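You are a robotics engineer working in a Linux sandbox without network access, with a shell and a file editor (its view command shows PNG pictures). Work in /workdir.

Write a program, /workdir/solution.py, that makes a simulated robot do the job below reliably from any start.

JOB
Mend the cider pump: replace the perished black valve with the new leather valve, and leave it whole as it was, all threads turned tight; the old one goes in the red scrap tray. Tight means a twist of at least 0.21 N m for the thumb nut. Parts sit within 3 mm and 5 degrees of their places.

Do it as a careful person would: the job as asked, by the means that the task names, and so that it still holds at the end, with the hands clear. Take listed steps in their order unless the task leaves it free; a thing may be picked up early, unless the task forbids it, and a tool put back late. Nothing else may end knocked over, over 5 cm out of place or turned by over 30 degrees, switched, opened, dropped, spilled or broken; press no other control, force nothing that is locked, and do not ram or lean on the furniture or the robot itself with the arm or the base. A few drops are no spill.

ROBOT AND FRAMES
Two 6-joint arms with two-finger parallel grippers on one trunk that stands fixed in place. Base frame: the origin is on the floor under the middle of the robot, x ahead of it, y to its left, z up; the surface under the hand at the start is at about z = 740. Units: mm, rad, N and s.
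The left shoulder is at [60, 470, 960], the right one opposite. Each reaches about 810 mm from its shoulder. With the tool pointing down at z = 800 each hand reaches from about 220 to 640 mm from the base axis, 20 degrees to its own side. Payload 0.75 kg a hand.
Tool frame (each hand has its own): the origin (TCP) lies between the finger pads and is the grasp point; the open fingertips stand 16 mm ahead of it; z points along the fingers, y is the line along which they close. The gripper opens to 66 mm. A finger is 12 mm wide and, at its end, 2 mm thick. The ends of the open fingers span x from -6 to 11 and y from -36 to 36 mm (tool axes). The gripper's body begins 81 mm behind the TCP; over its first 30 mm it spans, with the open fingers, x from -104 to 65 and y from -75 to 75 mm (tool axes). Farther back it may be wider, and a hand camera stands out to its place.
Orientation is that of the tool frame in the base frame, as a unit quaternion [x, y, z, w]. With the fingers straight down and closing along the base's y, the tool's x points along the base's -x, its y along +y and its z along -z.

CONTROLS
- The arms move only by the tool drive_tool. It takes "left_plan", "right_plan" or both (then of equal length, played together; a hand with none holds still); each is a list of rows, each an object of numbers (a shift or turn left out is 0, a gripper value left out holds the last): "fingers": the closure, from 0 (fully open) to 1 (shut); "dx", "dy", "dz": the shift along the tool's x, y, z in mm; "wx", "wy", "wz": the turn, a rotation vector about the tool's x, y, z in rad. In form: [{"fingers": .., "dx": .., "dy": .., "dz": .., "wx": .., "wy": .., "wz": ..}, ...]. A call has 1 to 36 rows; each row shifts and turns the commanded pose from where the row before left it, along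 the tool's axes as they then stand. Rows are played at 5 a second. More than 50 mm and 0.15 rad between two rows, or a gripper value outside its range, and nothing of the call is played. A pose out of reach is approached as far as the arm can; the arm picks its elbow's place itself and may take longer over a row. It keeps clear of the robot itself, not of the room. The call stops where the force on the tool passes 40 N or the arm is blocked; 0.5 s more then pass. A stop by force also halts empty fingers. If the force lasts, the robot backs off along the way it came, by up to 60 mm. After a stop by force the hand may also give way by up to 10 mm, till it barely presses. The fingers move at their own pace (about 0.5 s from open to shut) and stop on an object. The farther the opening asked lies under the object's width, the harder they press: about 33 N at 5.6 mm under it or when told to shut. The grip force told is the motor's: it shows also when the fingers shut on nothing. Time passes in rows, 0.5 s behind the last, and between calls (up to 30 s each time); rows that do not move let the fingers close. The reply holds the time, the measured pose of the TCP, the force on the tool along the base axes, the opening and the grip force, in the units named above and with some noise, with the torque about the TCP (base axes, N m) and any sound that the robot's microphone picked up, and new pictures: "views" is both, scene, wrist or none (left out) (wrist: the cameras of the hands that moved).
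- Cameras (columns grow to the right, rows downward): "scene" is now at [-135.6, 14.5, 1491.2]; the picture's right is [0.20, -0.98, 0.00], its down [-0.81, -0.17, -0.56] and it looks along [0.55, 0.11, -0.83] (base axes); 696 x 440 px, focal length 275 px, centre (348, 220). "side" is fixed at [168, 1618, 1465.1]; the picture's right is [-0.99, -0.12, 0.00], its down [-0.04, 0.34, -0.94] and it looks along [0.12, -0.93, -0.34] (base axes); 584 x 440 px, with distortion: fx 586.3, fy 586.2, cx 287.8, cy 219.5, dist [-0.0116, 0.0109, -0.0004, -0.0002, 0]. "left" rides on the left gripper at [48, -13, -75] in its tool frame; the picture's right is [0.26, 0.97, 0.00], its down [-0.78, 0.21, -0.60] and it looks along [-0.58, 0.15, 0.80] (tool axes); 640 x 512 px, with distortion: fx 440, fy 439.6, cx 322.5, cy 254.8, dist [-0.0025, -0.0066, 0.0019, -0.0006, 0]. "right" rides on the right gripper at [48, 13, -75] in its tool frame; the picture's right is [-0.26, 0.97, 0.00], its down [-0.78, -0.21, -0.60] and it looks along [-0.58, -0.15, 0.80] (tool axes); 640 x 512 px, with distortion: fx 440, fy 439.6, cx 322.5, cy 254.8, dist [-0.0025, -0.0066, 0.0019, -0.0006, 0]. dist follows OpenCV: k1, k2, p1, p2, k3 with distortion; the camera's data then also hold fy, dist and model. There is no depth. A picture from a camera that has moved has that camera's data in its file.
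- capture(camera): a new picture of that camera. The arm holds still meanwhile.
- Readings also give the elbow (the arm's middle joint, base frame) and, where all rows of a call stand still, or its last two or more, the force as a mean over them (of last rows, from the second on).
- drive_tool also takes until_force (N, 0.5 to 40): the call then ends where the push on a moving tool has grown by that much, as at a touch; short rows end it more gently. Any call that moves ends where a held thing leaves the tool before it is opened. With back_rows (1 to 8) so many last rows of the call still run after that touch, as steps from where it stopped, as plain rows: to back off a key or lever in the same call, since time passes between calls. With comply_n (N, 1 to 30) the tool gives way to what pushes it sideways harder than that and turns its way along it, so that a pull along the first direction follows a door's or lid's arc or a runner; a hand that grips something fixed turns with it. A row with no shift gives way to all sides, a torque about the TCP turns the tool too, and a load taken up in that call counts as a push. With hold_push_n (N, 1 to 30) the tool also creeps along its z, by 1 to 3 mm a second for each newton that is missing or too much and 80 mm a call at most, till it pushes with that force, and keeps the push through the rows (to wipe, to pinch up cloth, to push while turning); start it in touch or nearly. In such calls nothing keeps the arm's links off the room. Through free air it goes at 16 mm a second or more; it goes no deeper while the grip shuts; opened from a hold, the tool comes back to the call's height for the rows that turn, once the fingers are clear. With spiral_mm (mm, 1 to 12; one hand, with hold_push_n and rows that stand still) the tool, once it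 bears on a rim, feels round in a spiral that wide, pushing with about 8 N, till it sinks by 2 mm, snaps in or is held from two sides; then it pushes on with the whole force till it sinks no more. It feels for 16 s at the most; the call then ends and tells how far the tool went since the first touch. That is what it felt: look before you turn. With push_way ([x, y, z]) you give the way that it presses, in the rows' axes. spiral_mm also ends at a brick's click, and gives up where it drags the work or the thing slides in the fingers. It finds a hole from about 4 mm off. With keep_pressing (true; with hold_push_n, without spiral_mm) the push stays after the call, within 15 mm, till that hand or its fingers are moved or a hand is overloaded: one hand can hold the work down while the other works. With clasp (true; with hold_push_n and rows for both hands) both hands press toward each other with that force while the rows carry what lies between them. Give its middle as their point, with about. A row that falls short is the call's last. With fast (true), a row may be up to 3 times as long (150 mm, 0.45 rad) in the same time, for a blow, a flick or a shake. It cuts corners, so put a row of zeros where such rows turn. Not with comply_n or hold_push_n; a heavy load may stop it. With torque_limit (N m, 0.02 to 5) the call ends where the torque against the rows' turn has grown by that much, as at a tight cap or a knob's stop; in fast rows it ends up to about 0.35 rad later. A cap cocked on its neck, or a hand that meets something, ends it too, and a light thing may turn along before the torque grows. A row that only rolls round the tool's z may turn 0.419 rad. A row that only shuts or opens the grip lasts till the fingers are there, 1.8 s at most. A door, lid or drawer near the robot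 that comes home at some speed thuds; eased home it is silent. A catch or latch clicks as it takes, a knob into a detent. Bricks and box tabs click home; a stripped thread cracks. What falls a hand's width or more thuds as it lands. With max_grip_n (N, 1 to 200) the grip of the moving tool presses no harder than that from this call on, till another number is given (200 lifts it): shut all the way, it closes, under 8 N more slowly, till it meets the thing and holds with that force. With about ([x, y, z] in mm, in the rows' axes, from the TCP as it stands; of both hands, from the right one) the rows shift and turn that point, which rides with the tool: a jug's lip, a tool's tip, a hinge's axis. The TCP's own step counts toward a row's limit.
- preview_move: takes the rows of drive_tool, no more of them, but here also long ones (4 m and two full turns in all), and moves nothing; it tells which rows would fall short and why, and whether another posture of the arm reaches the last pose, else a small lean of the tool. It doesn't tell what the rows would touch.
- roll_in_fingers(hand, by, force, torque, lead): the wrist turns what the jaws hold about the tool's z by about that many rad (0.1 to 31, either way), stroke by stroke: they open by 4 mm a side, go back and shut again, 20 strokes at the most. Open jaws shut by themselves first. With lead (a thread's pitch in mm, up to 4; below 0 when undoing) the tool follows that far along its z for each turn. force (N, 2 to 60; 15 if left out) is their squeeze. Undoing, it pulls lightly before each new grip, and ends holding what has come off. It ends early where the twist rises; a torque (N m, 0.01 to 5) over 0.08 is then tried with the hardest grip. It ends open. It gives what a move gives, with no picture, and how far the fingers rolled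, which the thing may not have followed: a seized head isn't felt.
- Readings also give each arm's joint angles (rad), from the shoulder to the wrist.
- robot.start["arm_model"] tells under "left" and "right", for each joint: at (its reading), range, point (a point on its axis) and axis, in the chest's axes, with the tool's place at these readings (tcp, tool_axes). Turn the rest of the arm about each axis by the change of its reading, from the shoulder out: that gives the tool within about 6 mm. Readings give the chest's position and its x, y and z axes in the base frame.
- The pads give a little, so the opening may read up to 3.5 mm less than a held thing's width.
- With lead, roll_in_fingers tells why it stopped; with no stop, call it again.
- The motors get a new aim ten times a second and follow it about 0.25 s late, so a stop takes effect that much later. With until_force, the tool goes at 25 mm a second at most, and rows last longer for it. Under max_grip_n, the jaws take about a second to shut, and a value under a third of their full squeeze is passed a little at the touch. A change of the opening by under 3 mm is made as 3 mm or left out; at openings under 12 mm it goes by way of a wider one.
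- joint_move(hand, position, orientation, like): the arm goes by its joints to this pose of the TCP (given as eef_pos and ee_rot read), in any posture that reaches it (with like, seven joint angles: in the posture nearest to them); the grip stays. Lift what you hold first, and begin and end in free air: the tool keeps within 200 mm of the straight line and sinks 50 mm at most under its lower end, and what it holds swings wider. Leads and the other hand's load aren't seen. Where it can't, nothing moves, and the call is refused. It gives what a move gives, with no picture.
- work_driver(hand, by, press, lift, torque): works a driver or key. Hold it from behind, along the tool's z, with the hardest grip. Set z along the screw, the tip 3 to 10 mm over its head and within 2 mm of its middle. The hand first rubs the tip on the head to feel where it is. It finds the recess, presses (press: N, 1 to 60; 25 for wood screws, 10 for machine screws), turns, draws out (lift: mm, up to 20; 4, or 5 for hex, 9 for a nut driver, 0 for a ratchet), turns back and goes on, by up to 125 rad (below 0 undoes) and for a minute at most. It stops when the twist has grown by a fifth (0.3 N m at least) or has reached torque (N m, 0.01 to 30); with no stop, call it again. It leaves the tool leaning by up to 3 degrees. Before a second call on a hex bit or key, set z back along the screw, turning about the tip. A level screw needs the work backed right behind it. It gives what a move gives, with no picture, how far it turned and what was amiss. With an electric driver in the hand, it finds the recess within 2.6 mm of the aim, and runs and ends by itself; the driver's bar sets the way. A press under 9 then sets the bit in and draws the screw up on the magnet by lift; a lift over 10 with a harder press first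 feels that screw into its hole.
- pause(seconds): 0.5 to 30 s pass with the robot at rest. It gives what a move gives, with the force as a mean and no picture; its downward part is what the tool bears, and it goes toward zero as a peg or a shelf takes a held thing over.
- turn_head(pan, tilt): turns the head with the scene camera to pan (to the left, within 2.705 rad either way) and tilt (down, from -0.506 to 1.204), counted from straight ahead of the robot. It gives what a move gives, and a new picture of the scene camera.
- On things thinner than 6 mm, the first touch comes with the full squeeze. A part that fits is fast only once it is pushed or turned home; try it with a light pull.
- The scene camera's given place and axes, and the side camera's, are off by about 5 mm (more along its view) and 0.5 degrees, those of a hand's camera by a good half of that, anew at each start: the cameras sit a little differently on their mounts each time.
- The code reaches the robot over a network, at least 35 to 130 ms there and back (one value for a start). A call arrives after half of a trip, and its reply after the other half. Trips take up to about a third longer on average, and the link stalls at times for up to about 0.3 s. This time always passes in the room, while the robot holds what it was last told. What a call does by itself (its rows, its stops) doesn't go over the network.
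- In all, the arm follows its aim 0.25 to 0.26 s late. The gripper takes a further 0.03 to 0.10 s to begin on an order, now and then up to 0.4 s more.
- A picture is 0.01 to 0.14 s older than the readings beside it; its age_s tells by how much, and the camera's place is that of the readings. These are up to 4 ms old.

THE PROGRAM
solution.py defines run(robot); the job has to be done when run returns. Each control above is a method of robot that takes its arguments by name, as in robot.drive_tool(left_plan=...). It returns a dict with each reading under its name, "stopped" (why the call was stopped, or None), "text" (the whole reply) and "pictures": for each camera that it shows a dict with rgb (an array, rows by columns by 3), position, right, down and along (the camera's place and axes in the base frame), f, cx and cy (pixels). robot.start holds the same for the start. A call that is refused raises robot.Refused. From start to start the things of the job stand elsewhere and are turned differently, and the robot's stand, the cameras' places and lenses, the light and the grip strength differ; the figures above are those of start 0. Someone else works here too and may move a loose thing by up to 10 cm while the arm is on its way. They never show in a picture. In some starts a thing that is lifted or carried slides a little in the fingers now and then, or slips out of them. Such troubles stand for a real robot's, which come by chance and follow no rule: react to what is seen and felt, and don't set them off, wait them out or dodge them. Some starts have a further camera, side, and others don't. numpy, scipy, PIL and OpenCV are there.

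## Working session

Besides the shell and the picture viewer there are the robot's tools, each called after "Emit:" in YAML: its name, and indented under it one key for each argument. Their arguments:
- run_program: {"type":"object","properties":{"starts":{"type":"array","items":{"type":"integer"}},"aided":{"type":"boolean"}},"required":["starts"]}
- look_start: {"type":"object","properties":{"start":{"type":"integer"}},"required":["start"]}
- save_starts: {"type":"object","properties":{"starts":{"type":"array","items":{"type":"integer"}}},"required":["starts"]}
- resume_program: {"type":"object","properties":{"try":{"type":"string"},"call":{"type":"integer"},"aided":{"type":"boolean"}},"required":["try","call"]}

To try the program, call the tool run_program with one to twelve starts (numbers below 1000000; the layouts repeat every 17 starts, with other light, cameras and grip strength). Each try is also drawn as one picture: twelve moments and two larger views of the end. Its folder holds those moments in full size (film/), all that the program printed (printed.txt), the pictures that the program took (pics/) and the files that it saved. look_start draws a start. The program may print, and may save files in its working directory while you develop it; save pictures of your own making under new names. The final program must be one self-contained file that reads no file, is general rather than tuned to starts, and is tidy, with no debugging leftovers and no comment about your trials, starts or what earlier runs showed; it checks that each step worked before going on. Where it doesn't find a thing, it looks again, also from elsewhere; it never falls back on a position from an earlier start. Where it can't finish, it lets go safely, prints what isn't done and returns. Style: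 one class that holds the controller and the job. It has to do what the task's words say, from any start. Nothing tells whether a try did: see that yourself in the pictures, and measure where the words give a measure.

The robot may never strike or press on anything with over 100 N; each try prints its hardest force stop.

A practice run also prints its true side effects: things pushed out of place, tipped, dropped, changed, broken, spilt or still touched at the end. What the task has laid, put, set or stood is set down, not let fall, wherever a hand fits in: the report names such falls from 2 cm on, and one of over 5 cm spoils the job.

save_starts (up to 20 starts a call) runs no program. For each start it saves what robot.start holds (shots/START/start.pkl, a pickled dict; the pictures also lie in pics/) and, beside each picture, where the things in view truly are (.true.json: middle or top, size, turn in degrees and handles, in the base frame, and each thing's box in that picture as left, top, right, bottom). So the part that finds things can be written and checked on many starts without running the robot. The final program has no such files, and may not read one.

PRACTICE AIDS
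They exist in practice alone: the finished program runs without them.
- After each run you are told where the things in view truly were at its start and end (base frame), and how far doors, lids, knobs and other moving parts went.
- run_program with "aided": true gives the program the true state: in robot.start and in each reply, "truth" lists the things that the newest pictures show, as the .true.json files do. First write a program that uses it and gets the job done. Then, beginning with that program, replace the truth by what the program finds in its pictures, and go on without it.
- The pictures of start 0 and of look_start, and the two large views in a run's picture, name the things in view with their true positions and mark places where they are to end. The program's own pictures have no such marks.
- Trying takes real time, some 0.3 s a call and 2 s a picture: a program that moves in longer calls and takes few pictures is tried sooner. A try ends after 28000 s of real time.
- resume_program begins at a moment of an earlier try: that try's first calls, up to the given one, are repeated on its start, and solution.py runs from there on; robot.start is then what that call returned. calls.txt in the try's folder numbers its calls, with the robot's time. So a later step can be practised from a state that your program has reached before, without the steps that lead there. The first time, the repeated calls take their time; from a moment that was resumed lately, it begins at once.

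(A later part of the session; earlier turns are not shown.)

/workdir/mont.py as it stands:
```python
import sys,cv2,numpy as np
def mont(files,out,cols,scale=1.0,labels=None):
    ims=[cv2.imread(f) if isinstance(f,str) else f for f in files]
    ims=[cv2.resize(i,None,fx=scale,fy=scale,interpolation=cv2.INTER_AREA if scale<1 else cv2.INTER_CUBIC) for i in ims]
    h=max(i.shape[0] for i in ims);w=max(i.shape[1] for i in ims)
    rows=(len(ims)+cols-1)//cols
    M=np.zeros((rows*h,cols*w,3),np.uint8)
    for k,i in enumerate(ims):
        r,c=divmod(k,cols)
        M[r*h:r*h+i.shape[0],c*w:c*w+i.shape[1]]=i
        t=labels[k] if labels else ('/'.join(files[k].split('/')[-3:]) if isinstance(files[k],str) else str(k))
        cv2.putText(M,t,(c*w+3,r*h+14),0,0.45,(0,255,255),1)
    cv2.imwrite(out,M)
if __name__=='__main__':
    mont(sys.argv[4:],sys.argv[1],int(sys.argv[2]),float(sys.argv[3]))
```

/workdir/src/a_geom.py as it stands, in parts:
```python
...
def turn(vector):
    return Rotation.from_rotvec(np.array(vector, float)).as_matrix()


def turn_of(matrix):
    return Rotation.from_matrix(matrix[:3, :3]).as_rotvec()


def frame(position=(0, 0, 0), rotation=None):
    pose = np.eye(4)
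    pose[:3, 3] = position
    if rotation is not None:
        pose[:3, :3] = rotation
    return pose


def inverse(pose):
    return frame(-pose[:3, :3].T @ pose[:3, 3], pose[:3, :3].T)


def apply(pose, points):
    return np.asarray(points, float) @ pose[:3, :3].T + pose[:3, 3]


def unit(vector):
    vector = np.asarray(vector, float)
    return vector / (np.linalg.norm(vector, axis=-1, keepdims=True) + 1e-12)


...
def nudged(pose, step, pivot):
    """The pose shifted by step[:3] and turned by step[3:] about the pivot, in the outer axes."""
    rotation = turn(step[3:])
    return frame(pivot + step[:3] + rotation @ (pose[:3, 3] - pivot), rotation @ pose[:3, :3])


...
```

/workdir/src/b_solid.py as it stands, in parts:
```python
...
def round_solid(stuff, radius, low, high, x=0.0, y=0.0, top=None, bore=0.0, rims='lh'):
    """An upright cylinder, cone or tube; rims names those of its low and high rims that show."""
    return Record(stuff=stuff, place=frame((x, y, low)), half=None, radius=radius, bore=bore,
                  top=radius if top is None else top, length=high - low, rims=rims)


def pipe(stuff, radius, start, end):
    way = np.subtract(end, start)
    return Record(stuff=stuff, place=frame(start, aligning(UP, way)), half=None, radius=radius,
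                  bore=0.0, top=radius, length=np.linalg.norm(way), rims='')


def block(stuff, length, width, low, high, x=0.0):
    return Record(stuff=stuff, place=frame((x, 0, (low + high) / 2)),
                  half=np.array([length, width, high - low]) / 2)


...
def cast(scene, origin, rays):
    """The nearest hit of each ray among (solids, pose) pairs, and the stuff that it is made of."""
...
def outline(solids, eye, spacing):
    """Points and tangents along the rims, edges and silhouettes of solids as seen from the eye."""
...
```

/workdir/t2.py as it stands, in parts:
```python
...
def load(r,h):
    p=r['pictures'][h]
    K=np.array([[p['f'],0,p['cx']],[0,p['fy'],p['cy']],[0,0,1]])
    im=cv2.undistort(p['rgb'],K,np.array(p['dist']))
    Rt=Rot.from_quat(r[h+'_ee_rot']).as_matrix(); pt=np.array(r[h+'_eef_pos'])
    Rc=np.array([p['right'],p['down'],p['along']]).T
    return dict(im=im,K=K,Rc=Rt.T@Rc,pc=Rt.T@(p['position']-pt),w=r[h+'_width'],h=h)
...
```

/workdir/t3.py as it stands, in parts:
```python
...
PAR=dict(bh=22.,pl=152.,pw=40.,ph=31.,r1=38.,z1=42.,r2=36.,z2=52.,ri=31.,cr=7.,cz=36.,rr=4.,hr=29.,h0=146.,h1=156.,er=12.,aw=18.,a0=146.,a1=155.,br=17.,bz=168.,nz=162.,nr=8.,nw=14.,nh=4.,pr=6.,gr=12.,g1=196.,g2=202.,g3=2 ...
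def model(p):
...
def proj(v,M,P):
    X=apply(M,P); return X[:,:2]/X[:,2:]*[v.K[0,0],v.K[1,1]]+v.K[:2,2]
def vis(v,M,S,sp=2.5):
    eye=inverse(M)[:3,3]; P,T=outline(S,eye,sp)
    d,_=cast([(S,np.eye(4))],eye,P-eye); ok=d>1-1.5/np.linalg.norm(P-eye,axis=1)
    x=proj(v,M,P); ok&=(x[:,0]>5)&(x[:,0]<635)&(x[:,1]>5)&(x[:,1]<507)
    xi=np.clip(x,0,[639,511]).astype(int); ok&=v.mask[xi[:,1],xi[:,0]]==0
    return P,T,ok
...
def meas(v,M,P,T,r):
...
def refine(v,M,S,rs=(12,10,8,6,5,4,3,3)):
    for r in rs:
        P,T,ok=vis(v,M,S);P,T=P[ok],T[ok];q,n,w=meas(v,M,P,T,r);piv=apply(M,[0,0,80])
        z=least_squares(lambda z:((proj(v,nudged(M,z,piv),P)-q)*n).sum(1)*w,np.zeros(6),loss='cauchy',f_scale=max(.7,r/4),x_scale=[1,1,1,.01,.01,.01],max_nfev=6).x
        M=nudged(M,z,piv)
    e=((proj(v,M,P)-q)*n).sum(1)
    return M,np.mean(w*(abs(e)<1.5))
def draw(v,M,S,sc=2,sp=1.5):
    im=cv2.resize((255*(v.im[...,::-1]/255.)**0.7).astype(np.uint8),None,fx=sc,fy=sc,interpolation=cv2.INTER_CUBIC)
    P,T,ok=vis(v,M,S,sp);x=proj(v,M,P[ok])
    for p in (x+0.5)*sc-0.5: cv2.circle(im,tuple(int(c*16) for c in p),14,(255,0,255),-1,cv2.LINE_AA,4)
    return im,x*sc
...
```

View /workdir/v/m1.png

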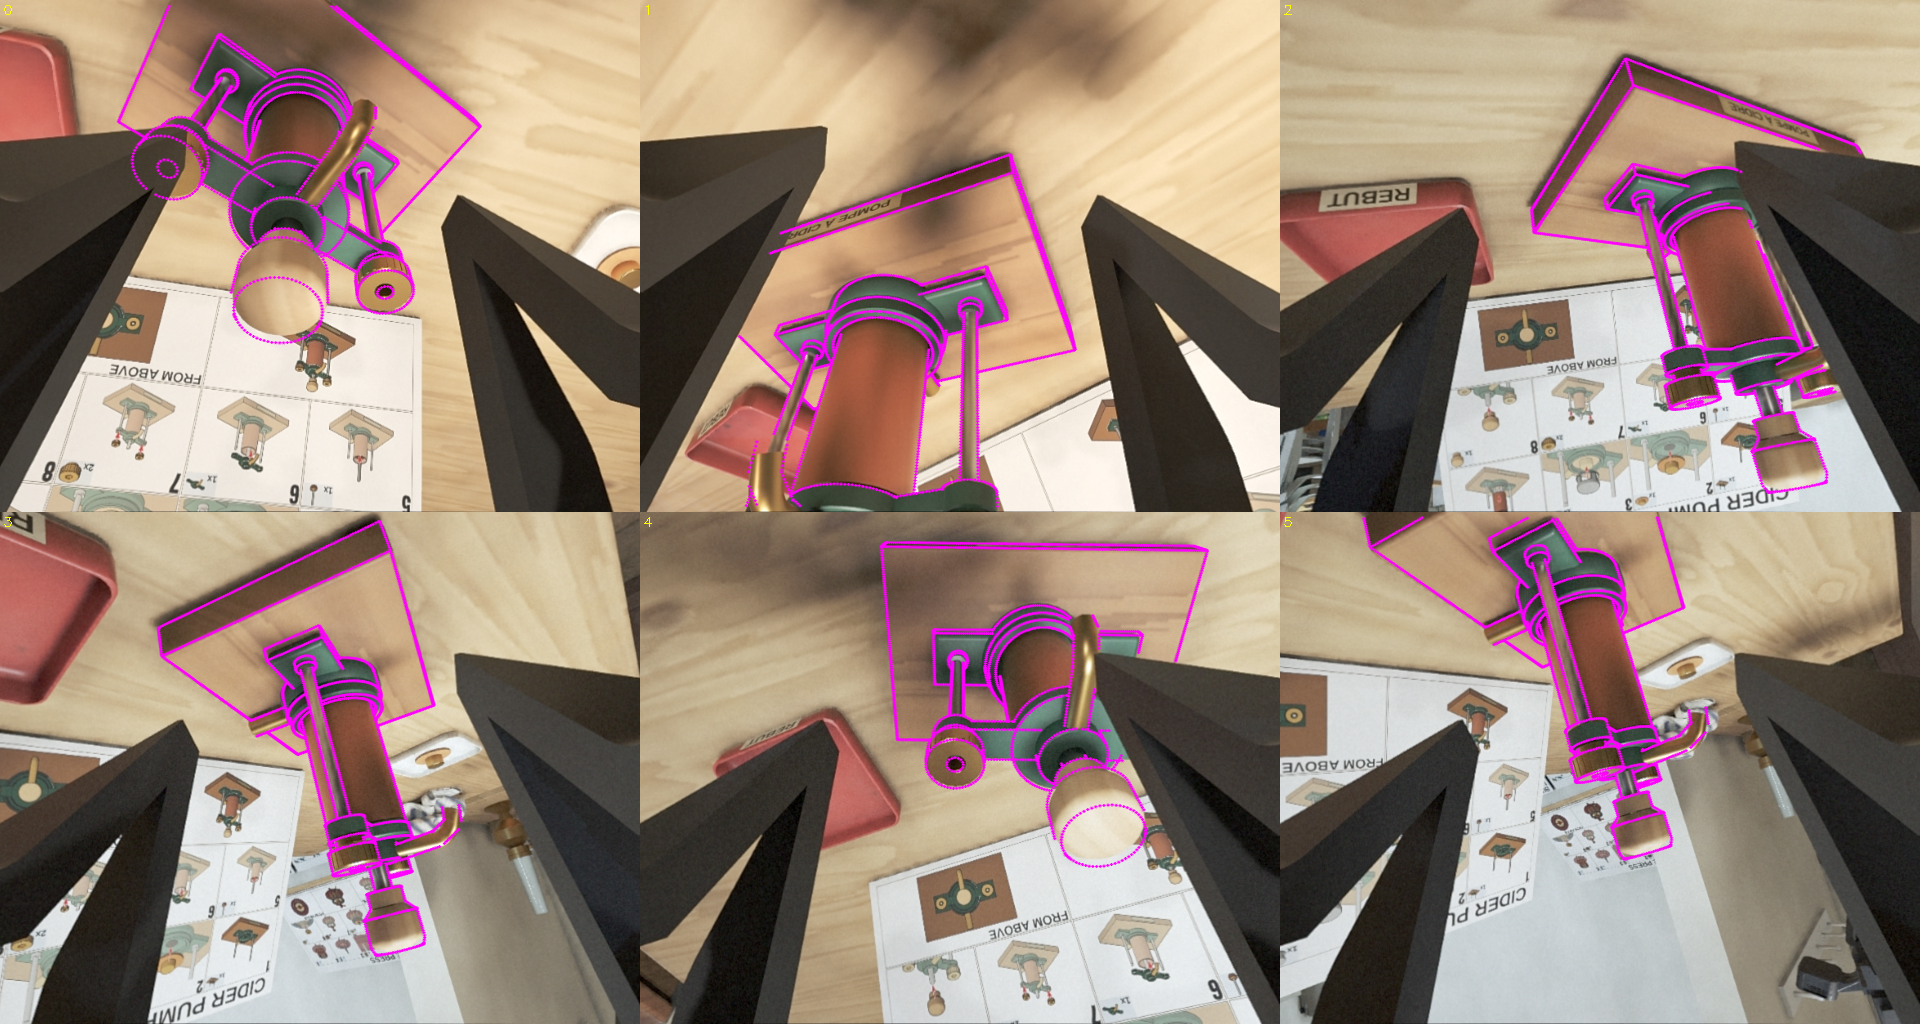

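```bash
cd /workdir; cat > t4.py <<'E'
from t3 import *
V=pickle.load(open('V.pkl','rb'))
par=dict(PAR); keys=list(par)
for it,r in enumerate((6,5,4,3,3,2.5,2.5)):
    S=model(par); A=[];B=[]
    Sd=[]
    for k in keys:
        p=dict(par);p[k]+=1e-4;Sd.append(model(p))
    for iv,v in enumerate(V):
        v.M,s=refine(v,v.M,S,(r,))
        P,T,ok=vis(v,v.M,S,2.013);q,n,w=meas(v,v.M,P[ok],T[ok],r);eye=inverse(v.M)[:3,3]
        f=lambda M,P:((proj(v,M,P[ok])-q)*n).sum(1)
        e=f(v.M,P);J=np.zeros((len(e),len(keys)+6*len(V)))
        for k,s_ in enumerate(Sd):
            P2=outline(s_,eye,2.013)[0]
            if len(P2)==len(P):J[:,k]=(f(v.M,P2)-e)/1e-4
        piv=apply(v.M,[0,0,80])
        for k in range(6): J[:,len(keys)+6*iv+k]=(f(nudged(v.M,np.eye(6)[k]*1e-5,piv),P)-e)/1e-5
        ww=w/np.sqrt(1+(e/1.2)**2);A.append(J*ww[:,None]);B.append(-e*ww)
    A=np.vstack(A);B=np.concatenate(B);D=np.zeros(A.shape[1]);D[:len(keys)]=8
    z=np.linalg.solve(A.T@A+np.diag(D),A.T@B)
    for k,key in enumerate(keys): par[key]+=z[k]
    for iv,v in enumerate(V): v.M=nudged(v.M,z[len(keys)+6*iv:][:6],apply(v.M,[0,0,80]))
    print(np.sqrt(np.mean(B**2)))
print({k:round(float(x),1) for k,x in par.items()})
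S=model(par)
ims=[]
for v,(x,y) in zip(V[:6],[(130,20),(70,182),(300,160),(200,110),(250,50),(170,0)]):
    im=draw(v,v.M,S,2,2.5)[0];ims.append(cv2.rotate(im[2*y:2*y+660,2*x:2*x+640],cv2.ROTATE_180))
mont(ims,'v/m1.png',3,1)
E
time python3 t4.py
```

```text
0.7202729269085852
0.6631213237410569
0.6174711952548145
0.5799047295103212
0.5708248289290537
0.5507251611891217
0.5479116278192354
{'bh': 23.6, 'pl': 149.6, 'pw': 37.5, 'ph': 33.7, 'r1': 38.4, 'z1': 41.0, 'r2': 36.1, 'z2': 49.7, 'ri': 29.6, 'cr': 6.1, 'cz': 34.5, 'rr': 3.9, 'hr': 28.8, 'h0': 145.3, 'h1': 155.0, 'er': 11.7, 'aw': 17.6, 'a0': 145.4, 'a1': 154.4, 'br': 16.8, 'bz': 168.4, 'nz': 161.9, 'nr': 9.0, 'nw': 14.1, 'nh': 3.9, 'pr': 5.7, 'gr': 11.9, 'g1': 197.8, 'g2': 203.4, 'g3': 217.4, 'g4': 15.7, 'sr': 5.5, 'sz': 161.9, 's1': -45.5, 's1z': 163.6, 's2': -57.2, 's2z': 154.9, 's3': -60.4, 's3z': 143.1, 'ir': 6.8, 'iz': 33.2, 'iv': 72.0, 'e0': 145.3, 'bar': 27.9}
real	0m10.057s
user	0m10.861s
sys	0m0.080s
```

View /workdir/v/m1.png

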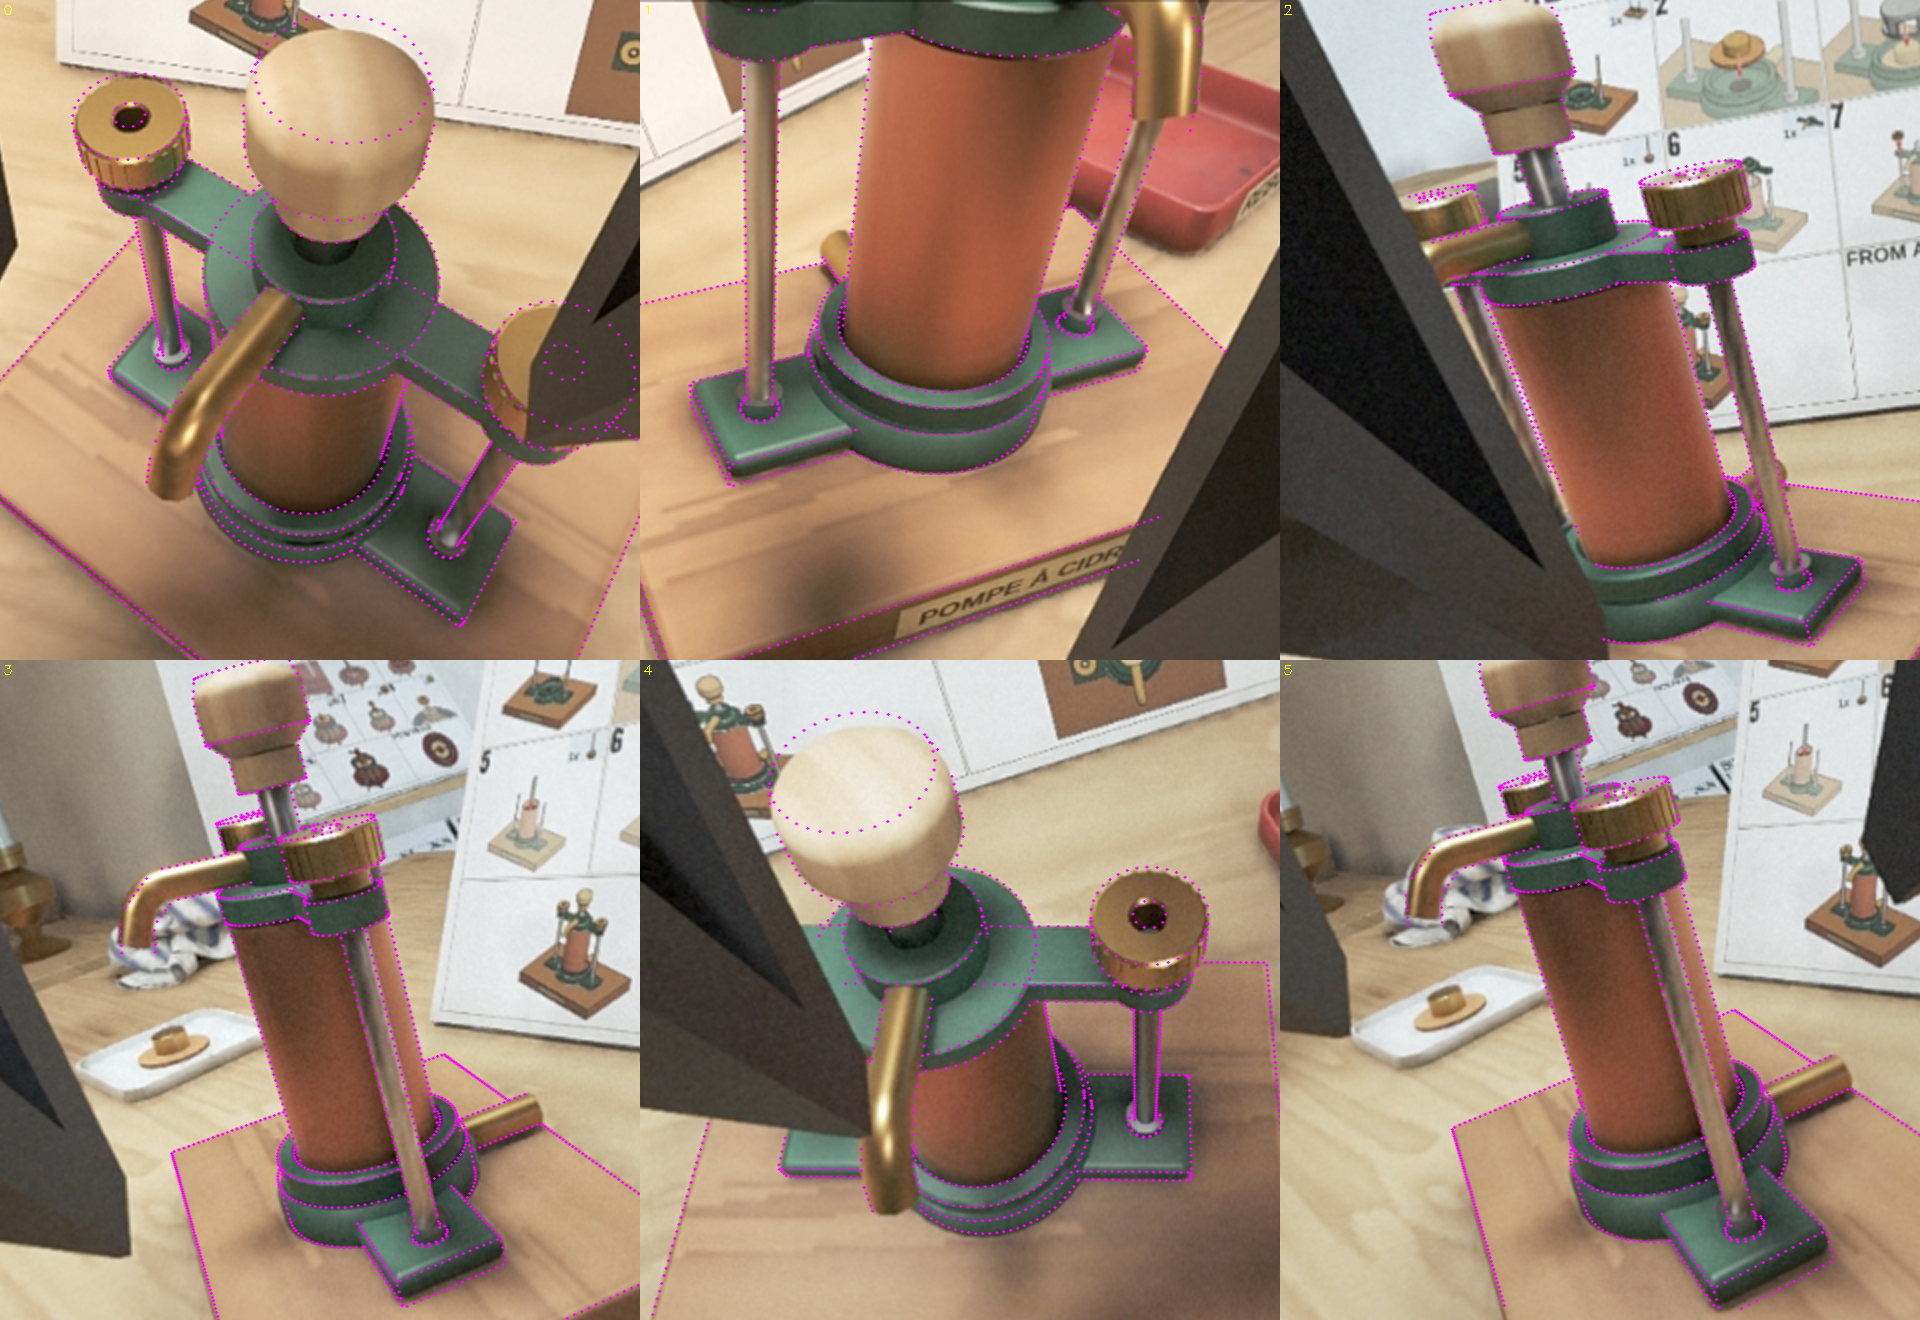

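```bash
cd /workdir; cat > src/c_parts.py <<'E'

# ---------------------------------------------------------------- the parts, each about its own bottom middle
# In the foot's axes x runs along the line of the two tie rods and the spout points along -y.

OTHER, WOOD, GREEN, COPPER, BRASS, STEEL, BEECH, LEATHER, RUBBER, RED, WHITE = range(11)
ROD_X, ROD_TOP = 58.0, 163.0
VALVE_SEAT, CAGE_SEAT, BARREL_SEAT, NUT_SEAT = 43.0, 46.0, 46.0, 156.0

FOOT = [block(WOOD, 220, 150, 0.4, 24), block(GREEN, 149.6, 37.6, 24, 34),
        round_solid(GREEN, 38.3, 24, 41.6), round_solid(GREEN, 36, 41.6, 50.4, bore=29.6, rims='hb'),
        pipe(BRASS, 6.8, (0, 30, 33.8), (0, 72, 33.8))]
for rod_x in (-ROD_X, ROD_X):
    FOOT += [round_solid(STEEL, 6.5, 34, 38, rod_x), round_solid(STEEL, 3.9, 38, ROD_TOP, rod_x, rims='')]

BARREL = [round_solid(COPPER, 28, 0, 100, rims='l')]
HEAD = [round_solid(GREEN, 28.9, 0, 9.8), round_solid(GREEN, 16.9, 9.8, 23, rims='h'),
        pipe(BRASS, 5.5, (0, -15, 16.6), (0, -45.5, 18.2)), pipe(BRASS, 5.5, (0, -45.5, 18.2), (0, -57.2, 9.6)),
        pipe(BRASS, 5.5, (0, -57.2, 9.6), (0, -60.4, -1.5))]
for rod_x in (-ROD_X, ROD_X):
    HEAD += [round_solid(GREEN, 11.8, 0, 9.8, rod_x), block(GREEN, 24, 17.7, 0, 9.6, rod_x * 0.66)]
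KNOB = [round_solid(STEEL, 5.8, -20, 0, rims=''), round_solid(BEECH, 11.9, 0, 12, rims='l'),
        round_solid(BEECH, 11.9, 12, 18, top=18, rims=''), round_solid(BEECH, 18, 18, 32, rims=''),
        round_solid(BEECH, 18, 32, 36, top=15.5, rims='h'), round_solid(BEECH, 15.5, 36, 38.5, top=5, rims='')]
NUT = [round_solid(BRASS, 9, 0, 6.4, rims='l'), round_solid(BRASS, 14, 6.4, 17.7, bore=4, rims='lhb')]
NEW_VALVE = [round_solid(LEATHER, 27, 0, 3, rims='h'), round_solid(BRASS, 12, 3, 17.5)]


def moved(solids, x=0.0, z=0.0):
    return [Record(**{**vars(solid), 'place': frame((x, 0, z)) @ solid.place}) for solid in solids]


UPPER = BARREL + moved(HEAD, z=100)
E
cat > src/d_view.py <<'E'

# ---------------------------------------------------------------- pictures

def make_view(picture, pose):
    """An undistorted picture whose camera stands at the pose (axes: right, down, along)."""
    focal = np.array([picture['f'], picture.get('fy', picture['f'])], float)
    centre = np.array([picture['cx'], picture['cy']], float)
    rgb = np.ascontiguousarray(picture['rgb'][..., :3])
    if picture.get('dist') is not None:
        lens = np.array([[focal[0], 0, centre[0]], [0, focal[1], centre[1]], [0, 0, 1]])
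        rgb = cv2.undistort(rgb, lens, np.array(picture['dist'], float))
    tone = cv2.GaussianBlur(16 * np.sqrt(rgb.astype(np.float32)), (0, 0), 0.7)
    free = np.zeros(rgb.shape[:2], bool)
    free[5:-5, 5:-5] = True
    return Record(rgb=rgb, tone=tone, focal=focal, centre=centre, pose=pose, free=free)


def camera_pose(picture):
    axes = np.column_stack([picture['right'], picture['down'], picture['along']])
    return frame(picture['position'], Rotation.from_matrix(axes).as_matrix())


def project(view, points):
    seen = apply(inverse(view.pose), points)
    return seen[..., :2] / np.maximum(seen[..., 2:], 1.0) * view.focal + view.centre


def rays_of(view, pixels):
    flat = (np.asarray(pixels, float) - view.centre) / view.focal
    return np.concatenate([flat, np.ones(flat.shape[:-1] + (1,))], -1) @ view.pose[:3, :3].T


def on_level(view, pixels, z):
    rays, eye = rays_of(view, pixels), view.pose[:3, 3]
    return eye + rays * (z - eye[2]) / np.minimum(rays[..., 2:], -1e-3)


def pick(image, pixels):
    column = np.clip(np.rint(pixels[..., 0]).astype(int), 0, image.shape[1] - 1)
    row = np.clip(np.rint(pixels[..., 1]).astype(int), 0, image.shape[0] - 1)
    return image[row, column]


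def image_normals(view, points, tangents):
    pixels = project(view, points)
    along = unit(project(view, points + 0.1 * tangents) - pixels)
    return pixels, np.column_stack([along[:, 1], -along[:, 0]])


def profiles(image, pixels, normals, offsets):
    """The picture's values along each normal, averaged a little across it."""
    total = 0
    for side in (-1.5, 0.0, 1.5):
        at = (pixels + side * normals[:, ::-1] * (1, -1))[:, None] + offsets[None, :, None] * normals[:, None]
        at = at.astype(np.float32)
        total = total + cv2.remap(image, at[..., 0], at[..., 1], cv2.INTER_LINEAR,
                                  borderMode=cv2.BORDER_REPLICATE)
    return total / 3


def best_peak(strength, score, offsets):
    """For each row the offset, between samples, of the peak of strength with the best score."""
    peak = (strength[:, 1:-1] >= strength[:, 2:]) & (strength[:, 1:-1] > strength[:, :-2])
    score = score[:, 1:-1] * peak
    rows, at = np.arange(len(score)), score.argmax(1) + 1
    a, b, c = strength[rows, at - 1], strength[rows, at], strength[rows, at + 1]
    shift = np.clip(0.5 * (a - c) / (a - 2 * b + c - 1e-6), -1, 1) * (offsets[1] - offsets[0])
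    return offsets[at] + shift, b * (score.max(1) > 0)


# ---------------------------------------------------------------- the fingers, as the hand camera sees them

FINGER_BACK, FINGER_TIP_BACK = (-26.15, 6.65, -50.0), (-2.07, -0.07, 16.34)
FINGER_TIP_FRONT, FINGER_FRONT = (8.14, 0.02, 16.52), (17.05, 22.3, -30.0)
FINGER_TIP_OUTER = (8.14, 1.38, 16.06)
FINGER_ROOT = [(22, 7, -42), (22, 60, -42), (-26, 7, -50), (-26, 60, -50), (20, 7, -64), (20, 60, -64)]


def finger_points(points, width, side):
    return (np.array(points, float) + (0, width / 2, 0)) * (1, side, 1)


def calibrate(picture, mount, width):
    """The hand camera's pose in the tool frame, from the straight edges of the open fingers."""
    points, tangents = [], []
    for side in (-1, 1):
        corner = FINGER_TIP_OUTER if side * mount[1, 3] > 0 else FINGER_TIP_FRONT
        for ends, span in (((FINGER_BACK, FINGER_TIP_BACK), (0.1, 0.95, 30)),
                           ((FINGER_TIP_BACK, FINGER_TIP_FRONT), (0.2, 0.8, 12)),
                           ((corner, FINGER_FRONT), (0.06, 0.7, 25))):
            a, b = finger_points(ends, width, side)
            points.append(a + np.linspace(*span)[:, None] * (b - a))
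            tangents.append(np.tile(unit(b - a) * side, (span[2], 1)))
    points, tangents = np.vstack(points), np.vstack(tangents)
    view = make_view(picture, mount)
    bright = cv2.GaussianBlur(view.rgb.astype(np.float32), (0, 0), 0.8).max(2)
    spread = np.array([3, 3, 3, 0.004, 0.004, 0.004])
    step = np.zeros(6)
    for reach in (45, 30, 20, 12, 6, 3):
        view.pose = nudged(mount, step, mount[:3, 3])
        pixels, normals = image_normals(view, points, tangents)
        offsets = np.arange(-reach - 4, reach + 4.1, 0.5)
        values = profiles(bright, pixels, normals, offsets)
        rise = values[:, 8:-4] - values[:, 4:-8]
        shift, strength = best_peak(rise, rise * (values[:, :-12] < 70), offsets[6:-6])
        good = (strength > 15) & pick(view.free, pixels)
        found = pixels + shift[:, None] * normals

        def misfit(trial):
            view.pose = nudged(mount, trial, mount[:3, 3])
            return np.r_[((project(view, points) - found) * normals).sum(1)[good], trial / spread]

        step = least_squares(misfit, step, loss='cauchy', f_scale=max(1, reach / 5), x_scale=spread).x
    return nudged(mount, step, mount[:3, 3]), np.sum(np.abs(misfit(step)[:-6]) < 1.2) / len(points)


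def mask_fingers(view, mount, width):
    """Marks the fingers' share of a hand camera's picture as not free."""
    tool_view = Record(pose=mount, focal=view.focal, centre=view.centre)
    mask = np.zeros(view.free.shape, np.uint8)
    blade = [FINGER_BACK, FINGER_TIP_BACK, FINGER_TIP_FRONT, FINGER_TIP_OUTER, FINGER_FRONT, (-29, 7.4, -58),
             (20, 29, -45), (18, 7, -58)]
    for side in (-1, 1):
        for piece in (blade, FINGER_ROOT):
            corners = project(tool_view, finger_points(piece, width, side))
            cv2.fillConvexPoly(mask, cv2.convexHull(np.rint(corners).astype(np.int32)), 1)
    view.free &= cv2.dilate(mask, np.ones((9, 9), np.uint8)) == 0


# ---------------------------------------------------------------- fitting a part's outline to a picture

def visible_outline(view, solids, pose, others, pixel_spacing):
    eye = view.pose[:3, 3]
    middle = apply(pose, np.mean([solid.place[:3, 3] for solid in solids], 0))
    spacing = pixel_spacing * np.linalg.norm(middle - eye) / view.focal[0]
    points, tangents = outline(solids, apply(inverse(pose), eye), spacing)
    keep = pick(view.free, project(view, apply(pose, points)))
    points, tangents = points[keep], tangents[keep]
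    rays = apply(pose, points) - eye
    depth, _ = cast([(solids, pose)] + list(others), eye, rays)
    keep = (1 - depth) * np.linalg.norm(rays, axis=1) < 0.8
    return points[keep], tangents[keep]


def refine(view, solids, pose, guess, spread, others, reaches):
    """Draws the outline onto the picture's edges; spread is how far the pose may stray from the guess."""
    middle = np.mean([solid.place[:3, 3] for solid in solids], 0)
    result = Record(pose=pose, quality=0.0, count=0, weight=np.diag(spread ** -2.0))
    for reach in reaches:
        points, tangents = visible_outline(view, solids, pose, others, 5.0)
        if len(points) < 15:
            return Record(pose=pose, quality=0.0, count=0, weight=result.weight)
        pixels, normals = image_normals(view, apply(pose, points), tangents @ pose[:3, :3].T)
        offsets = np.arange(-reach - 1.5, reach + 1.6, 0.5)
        values = profiles(view.tone, pixels, normals, offsets)
        rise = np.linalg.norm(values[:, 2:] - values[:, :-2], axis=2)
        offsets = offsets[1:-1]
        shift, strength = best_peak(rise, np.minimum(rise, 25) * np.exp(-(offsets / reach) ** 2), offsets)
        found, trust = pixels + shift[:, None] * normals, np.clip((strength - 3) / 9, 0, 1)
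        for _ in range(3):
            placed, pivot = apply(pose, points), apply(pose, middle)
            here = project(view, placed)
            error = ((found - here) * normals).sum(1)
            slope = np.column_stack([((project(view, placed + 0.01 * axis) - here) * normals).sum(1) / 0.01
                                     for axis in np.eye(3)])
            slope = np.hstack([slope, np.cross(placed - pivot, slope)])
            share = 0.25 * trust / (1 + (error / max(0.8, reach / 3)) ** 2)
            weight = slope.T @ (slope * share[:, None]) + np.diag(spread ** -2.0)
            stray = np.r_[pivot - apply(guess, middle), turn_of(pose @ inverse(guess))]
            pose = nudged(pose, np.linalg.solve(weight, slope.T @ (share * error) - stray / spread ** 2), pivot)
        result = Record(pose=pose, quality=float(np.mean(trust * (np.abs(error) < 1.5))), count=len(points),
                        weight=weight)
    return result


def likely_shifts(view, solids, pose, others, reach, count):
    """The shifts in the picture, up to reach pixels, at which the outline meets most edges."""
    points, tangents = visible_outline(view, solids, pose, others, 7.0)
    if len(points) < 10:
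        return []
    pixels, normals = image_normals(view, apply(pose, points), tangents @ pose[:3, :3].T)
    soft = cv2.GaussianBlur(view.tone, (0, 0), 1.8)
    across, down = cv2.Sobel(soft, -1, 1, 0) / 8, cv2.Sobel(soft, -1, 0, 1) / 8
    maps = np.stack([np.minimum(np.linalg.norm(across * np.cos(a) + down * np.sin(a), axis=2), 5) * view.free
                     for a in np.arange(8) * np.pi / 8], -1)
    maps = np.maximum(maps - 0.6 * np.roll(maps, 4, -1), 0)
    bins = np.rint(np.arctan2(normals[:, 1], normals[:, 0]) * 8 / np.pi).astype(int) % 8
    steps = np.arange(-(reach // 3), reach // 3 + 1) * 3
    columns = np.clip(np.rint(pixels[:, :1]).astype(int) + steps, 0, maps.shape[1] - 1)
    rows = np.clip(np.rint(pixels[:, 1:]).astype(int) + steps, 0, maps.shape[0] - 1)
    score = maps[rows[:, :, None], columns[:, None, :], bins[:, None, None]].mean(0)
    peaks = np.argwhere(score >= cv2.dilate(score, np.ones((5, 5), np.uint8)))
    peaks = peaks[np.argsort(-score[tuple(peaks.T)])[:count]]
    return [np.array([steps[column], steps[row]], float) for row, column in peaks]


def fit(view, solids, guess, spread, others=(), reach=0, tries=3):
    """The pose of a part near the guess, searched up to reach pixels away, and how well it fits."""
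    spread = np.array(spread, float)
    starts = [guess]
    middle = apply(guess, np.mean([solid.place[:3, 3] for solid in solids], 0))
    depth = apply(inverse(view.pose), middle)[2]
    for shift in likely_shifts(view, solids, guess, others, reach, tries) if reach else []:
        starts.append(frame(view.pose[:3, :2] @ (shift * depth / view.focal)) @ guess)
    rough = [refine(view, solids, start, guess, spread, others, (10, 8, 6, 4)) for start in starts]
    most = max(1, max(result.count for result in rough))
    best = max(rough, key=lambda result: result.quality * np.sqrt(result.count / most))
    return refine(view, solids, best.pose, guess, spread, others, (5, 4, 3, 2.5))

E
cat > dbg.py <<'E'
import pickle,json,glob,sys,os,time
for _f in sorted(glob.glob('/workdir/src/[a-e]_*.py')): exec(open(_f).read())
from mont import mont
np.set_printoptions(suppress=True,linewidth=200,precision=2)
def readpose(r,h): return frame(r[h+'_eef_pos'],Rotation.from_quat(r[h+'_ee_rot']).as_matrix())
def draw(v,items,sc=1,gam=0.7,sp=4):
    im=cv2.resize((255*(v.rgb[...,::-1]/255.)**gam).astype(np.uint8),None,fx=sc,fy=sc,interpolation=cv2.INTER_CUBIC)
    fr=cv2.resize(v.free.astype(np.uint8),None,fx=sc,fy=sc,interpolation=cv2.INTER_NEAREST)==0
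    im[...,0][fr]=np.minimum(im[...,0][fr].astype(int)+50,255)
    for k,(S,M) in enumerate(items):
        P,T=visible_outline(v,S,M,[it for j,it in enumerate(items) if j!=k],sp)
        for p in (project(v,apply(M,P))+0.5)*sc-0.5: cv2.circle(im,tuple(int(c*16) for c in p),12,[(255,0,255),(0,255,0),(255,255,0),(0,0,255)][k%4],-1,cv2.LINE_AA,4)
    return im
E
cat > t5.py <<'E'
from dbg import *
for i in range(17):
    s=pickle.load(open(f'shots/{i}/start.pkl','rb'))
    o=''
    for h in ('left','right'):
        m=inverse(readpose(s,h))@camera_pose(s['pictures'][h])
        c,q=calibrate(s['pictures'][h],m,s[h+'_width'])
        o+=f" {h} {(c[:3,3]-m[:3,3])@m[:3,:3]} {np.degrees(turn_of(c@inverse(m)))} {q:.2f}"
    print(i,o)
log=pickle.load(open('runs/004_start9/log.pkl','rb'));ims=[]
for h in ('left','right'):
    m=inverse(readpose(log[4],h))@camera_pose(log[4]['pictures'][h]);c,q=calibrate(log[4]['pictures'][h],m,65.9)
    for r in log[:3]:
        print(calibrate(r['pictures'][h],m,r[h+'_width'])[0][:3,3]-c[:3,3])
        v=make_view(r['pictures'][h],c);mask_fingers(v,c,r[h+'_width']);ims.append(draw(v,[]))
mont(ims,'v/m1.png',3,0.7)
E
time python3 t5.py
```

```text
0  left [ 0.66  1.56 -5.7 ] [-0.22  0.14 -0.09] 0.99 right [ 0.68 -0.86 -4.41] [-0.04  0.   -0.23] 0.88
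1  left [-3.66  1.37  8.15] [-0.07  0.17 -0.07] 0.90 right [ 0.85  2.34 -0.72] [0.15 0.19 0.06] 0.95
2  left [ 0.07 -0.06 -3.38] [ 0.14 -0.05 -0.  ] 0.92 right [ 0.34 -2.28  0.36] [ 0.04 -0.22  0.37] 0.86
3  left [-0.3   1.67  2.48] [-0.25 -0.04 -0.04] 0.93 right [-2.5   0.5  -1.64] [ 0.03 -0.04  0.17] 0.91
4  left [ 0.93 -5.59  0.37] [-0.05 -0.23 -0.09] 0.84 right [-1.19 -0.5   4.95] [0.11 0.19 0.3 ] 0.85
5  left [-1.9   0.29  4.88] [-0.17  0.02  0.21] 0.92 right [ 1.66  0.39 -2.64] [-0.01  0.01 -0.24] 0.96
6  left [-1.72 -1.55 -6.6 ] [ 0.02 -0.01 -0.04] 0.99 right [-0.69  3.31 -2.65] [-0.08 -0.19 -0.09] 0.97
7  left [-0.18 -2.29 -3.14] [-0.13 -0.    0.04] 0.92 right [0.66 2.78 3.07] [ 0.27  0.19 -0.  ] 0.90
8  left [ 2.15 -0.37 -8.51] [-0.32 -0.07 -0.2 ] 0.99 right [0.55 0.26 2.87] [ 0.19  0.15 -0.11] 0.82
9  left [ 0.59 -1.17 -4.61] [ 0.05  0.07 -0.06] 0.99 right [ 1.17 -1.27  0.25] [-0.11 -0.03  0.04] 0.88
10  left [-0.51  1.85  4.  ] [ 0.05 -0.1  -0.21] 0.91 right [-1.52  0.05  5.33] [ 0.58  0.08 -0.1 ] 0.86
11  left [-1.12  2.55 -1.35] [ 0.05  0.1  -0.14] 0.99 right [ 0.26 -0.12 -2.89] [-0.08 -0.02 -0.19] 0.95
12  left [-3.19  2.55  0.15] [ 0.   -0.21 -0.04] 0.89 right [ 0.41  0.39 -2.46] [-0.26 -0.05 -0.02] 0.96
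13  left [ 2.67  0.34 -2.93] [-0.16 -0.14 -0.21] 0.87 right [ 1.06 -1.82  2.75] [ 0.03 -0.13 -0.2 ] 0.93
14  left [-0.26 -1.86 -0.42] [-0.12 -0.07 -0.26] 0.94 right [-3.04 -3.09  1.41] [-0.09 -0.09 -0.01] 0.84
15  left [-1.58 -0.88 -4.36] [-0.03 -0.18  0.29] 0.95 right [-0.33  0.95  4.1 ] [0.12 0.09 0.1 ] 0.83
16  left [-0.71  0.2   5.64] [ 0.14 -0.03 -0.19] 0.92 right [-1.32 -1.4   6.81] [ 0.14 -0.   -0.19] 0.88
[ 0.11 -0.01 -0.15]
[-0.02  0.12  0.13]
[ 0.14  0.04 -0.2 ]
[ 0.1  -0.05 -0.27]
[ 0.01 -0.01  0.12]
[ 0.22 -0.03 -0.37]
real	0m2.164s
user	0m2.057s
sys	0m0.299s
```

View /workdir/v/m1.png

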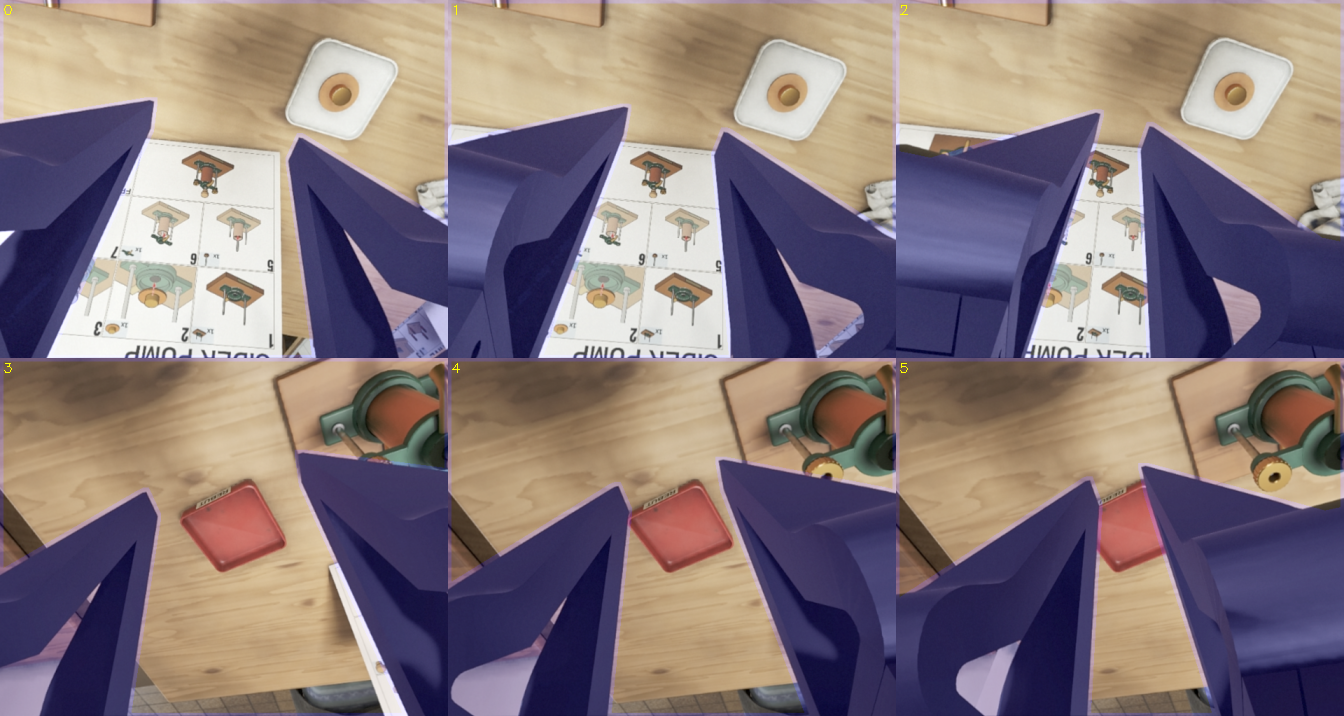

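```bash
cd /workdir; cat > exp_base.py <<'E'
import pickle
np.set_printoptions(suppress=True,linewidth=200,precision=2)
DOWN=np.diag([-1.,1,-1])
def aim(h,t): return turn(UP*h)@turn((0,-t,0))@DOWN
class X:
    def __init__(s,robot):
        s.robot=robot;s.r=robot.start;s.log=[];s.mount={}
    def calib(s):
        for h in ('left','right'):
            p=s.r['pictures'][h]
            s.mount[h]=calibrate(p,inverse(s.read(h))@camera_pose(p),s.r[h+'_width'])[0]
    def read(s,h): return frame(s.r[h+'_eef_pos'],Rotation.from_quat(s.r[h+'_ee_rot']).as_matrix())
    def truth(s,name):
        return [o for o in s.r['truth'] if o['name']==name and 'centre' in o]
    def rows(s,h,G,step=40,start=None):
        A=s.read(h) if start is None else start
        rv=turn_of(inverse(A)@G);d=G[:3,3]-A[:3,3]
        n=int(max(1,np.ceil(np.linalg.norm(d)/step),np.ceil(np.linalg.norm(rv)/0.14)))
        return [dict(zip(('dx','dy','dz','wx','wy','wz'),map(float,np.r_[(A[:3,:3]@turn(rv*i/n)).T@d/n,rv/n]))) for i in range(n)]
    def drive(s,h,rows,**k):
        s.r=s.robot.drive_tool(**{h+'_plan':rows},**k)
        if s.r['stopped']: print('STOP',s.r['stopped'])
        return s.r
    def go(s,h,G,step=40,**k):
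        s.drive(h,s.rows(h,G,step),**k)
    def keep(s,tag,**k):
        s.log.append(dict(tag=tag,r=s.r,**k))
    def save(s):
        pickle.dump(dict(log=s.log,start=s.robot.start,mount=s.mount),open('log.pkl','wb'))
E
cat > exp.py <<'E'
def run(robot):
    x=X(robot);x.calib()
    print(robot.start['truth'])
    o=x.truth('cider pump foot')[0];c=np.array(o['centre'])
    home={'left':frame((300,380,1080),DOWN),'right':frame((300,-380,1080),DOWN)}
    x.go('right',home['right'])
    for h,sg in (('left',1),('right',-1)):
        for hd,t,dist,z in ((0,0,300,830),(-.5,0,300,830),(-1,0,300,830),(-1.5,0,300,830),(-1.5,.5,300,840),(-1,.5,280,840),(-.5,.5,280,840),(0,.5,280,840),(0,.9,260,860),(-.5,.9,260,860),(-1,.9,260,860),(-1,.5,280,840),(-1,.5,330,840),(-1,.5,280,840),(-.5,0,300,830)):
            R=aim(sg*hd,t);C=frame((0,0,0),R)@x.mount[h]
            G=frame(np.array([c[0],c[1],z])-dist*C[:3,2]-C[:3,3],R)
            x.go(h,G,views='wrist');x.keep(h)
            print(h,hd,t,x.read(h)[:3,3]-G[:3,3],x.r[h+'_joint angles'])
        x.go(h,home[h])
    x.save()
E
cat src/[a-e]_*.py exp_base.py exp.py > solution.py
```

```text
(no output)
```

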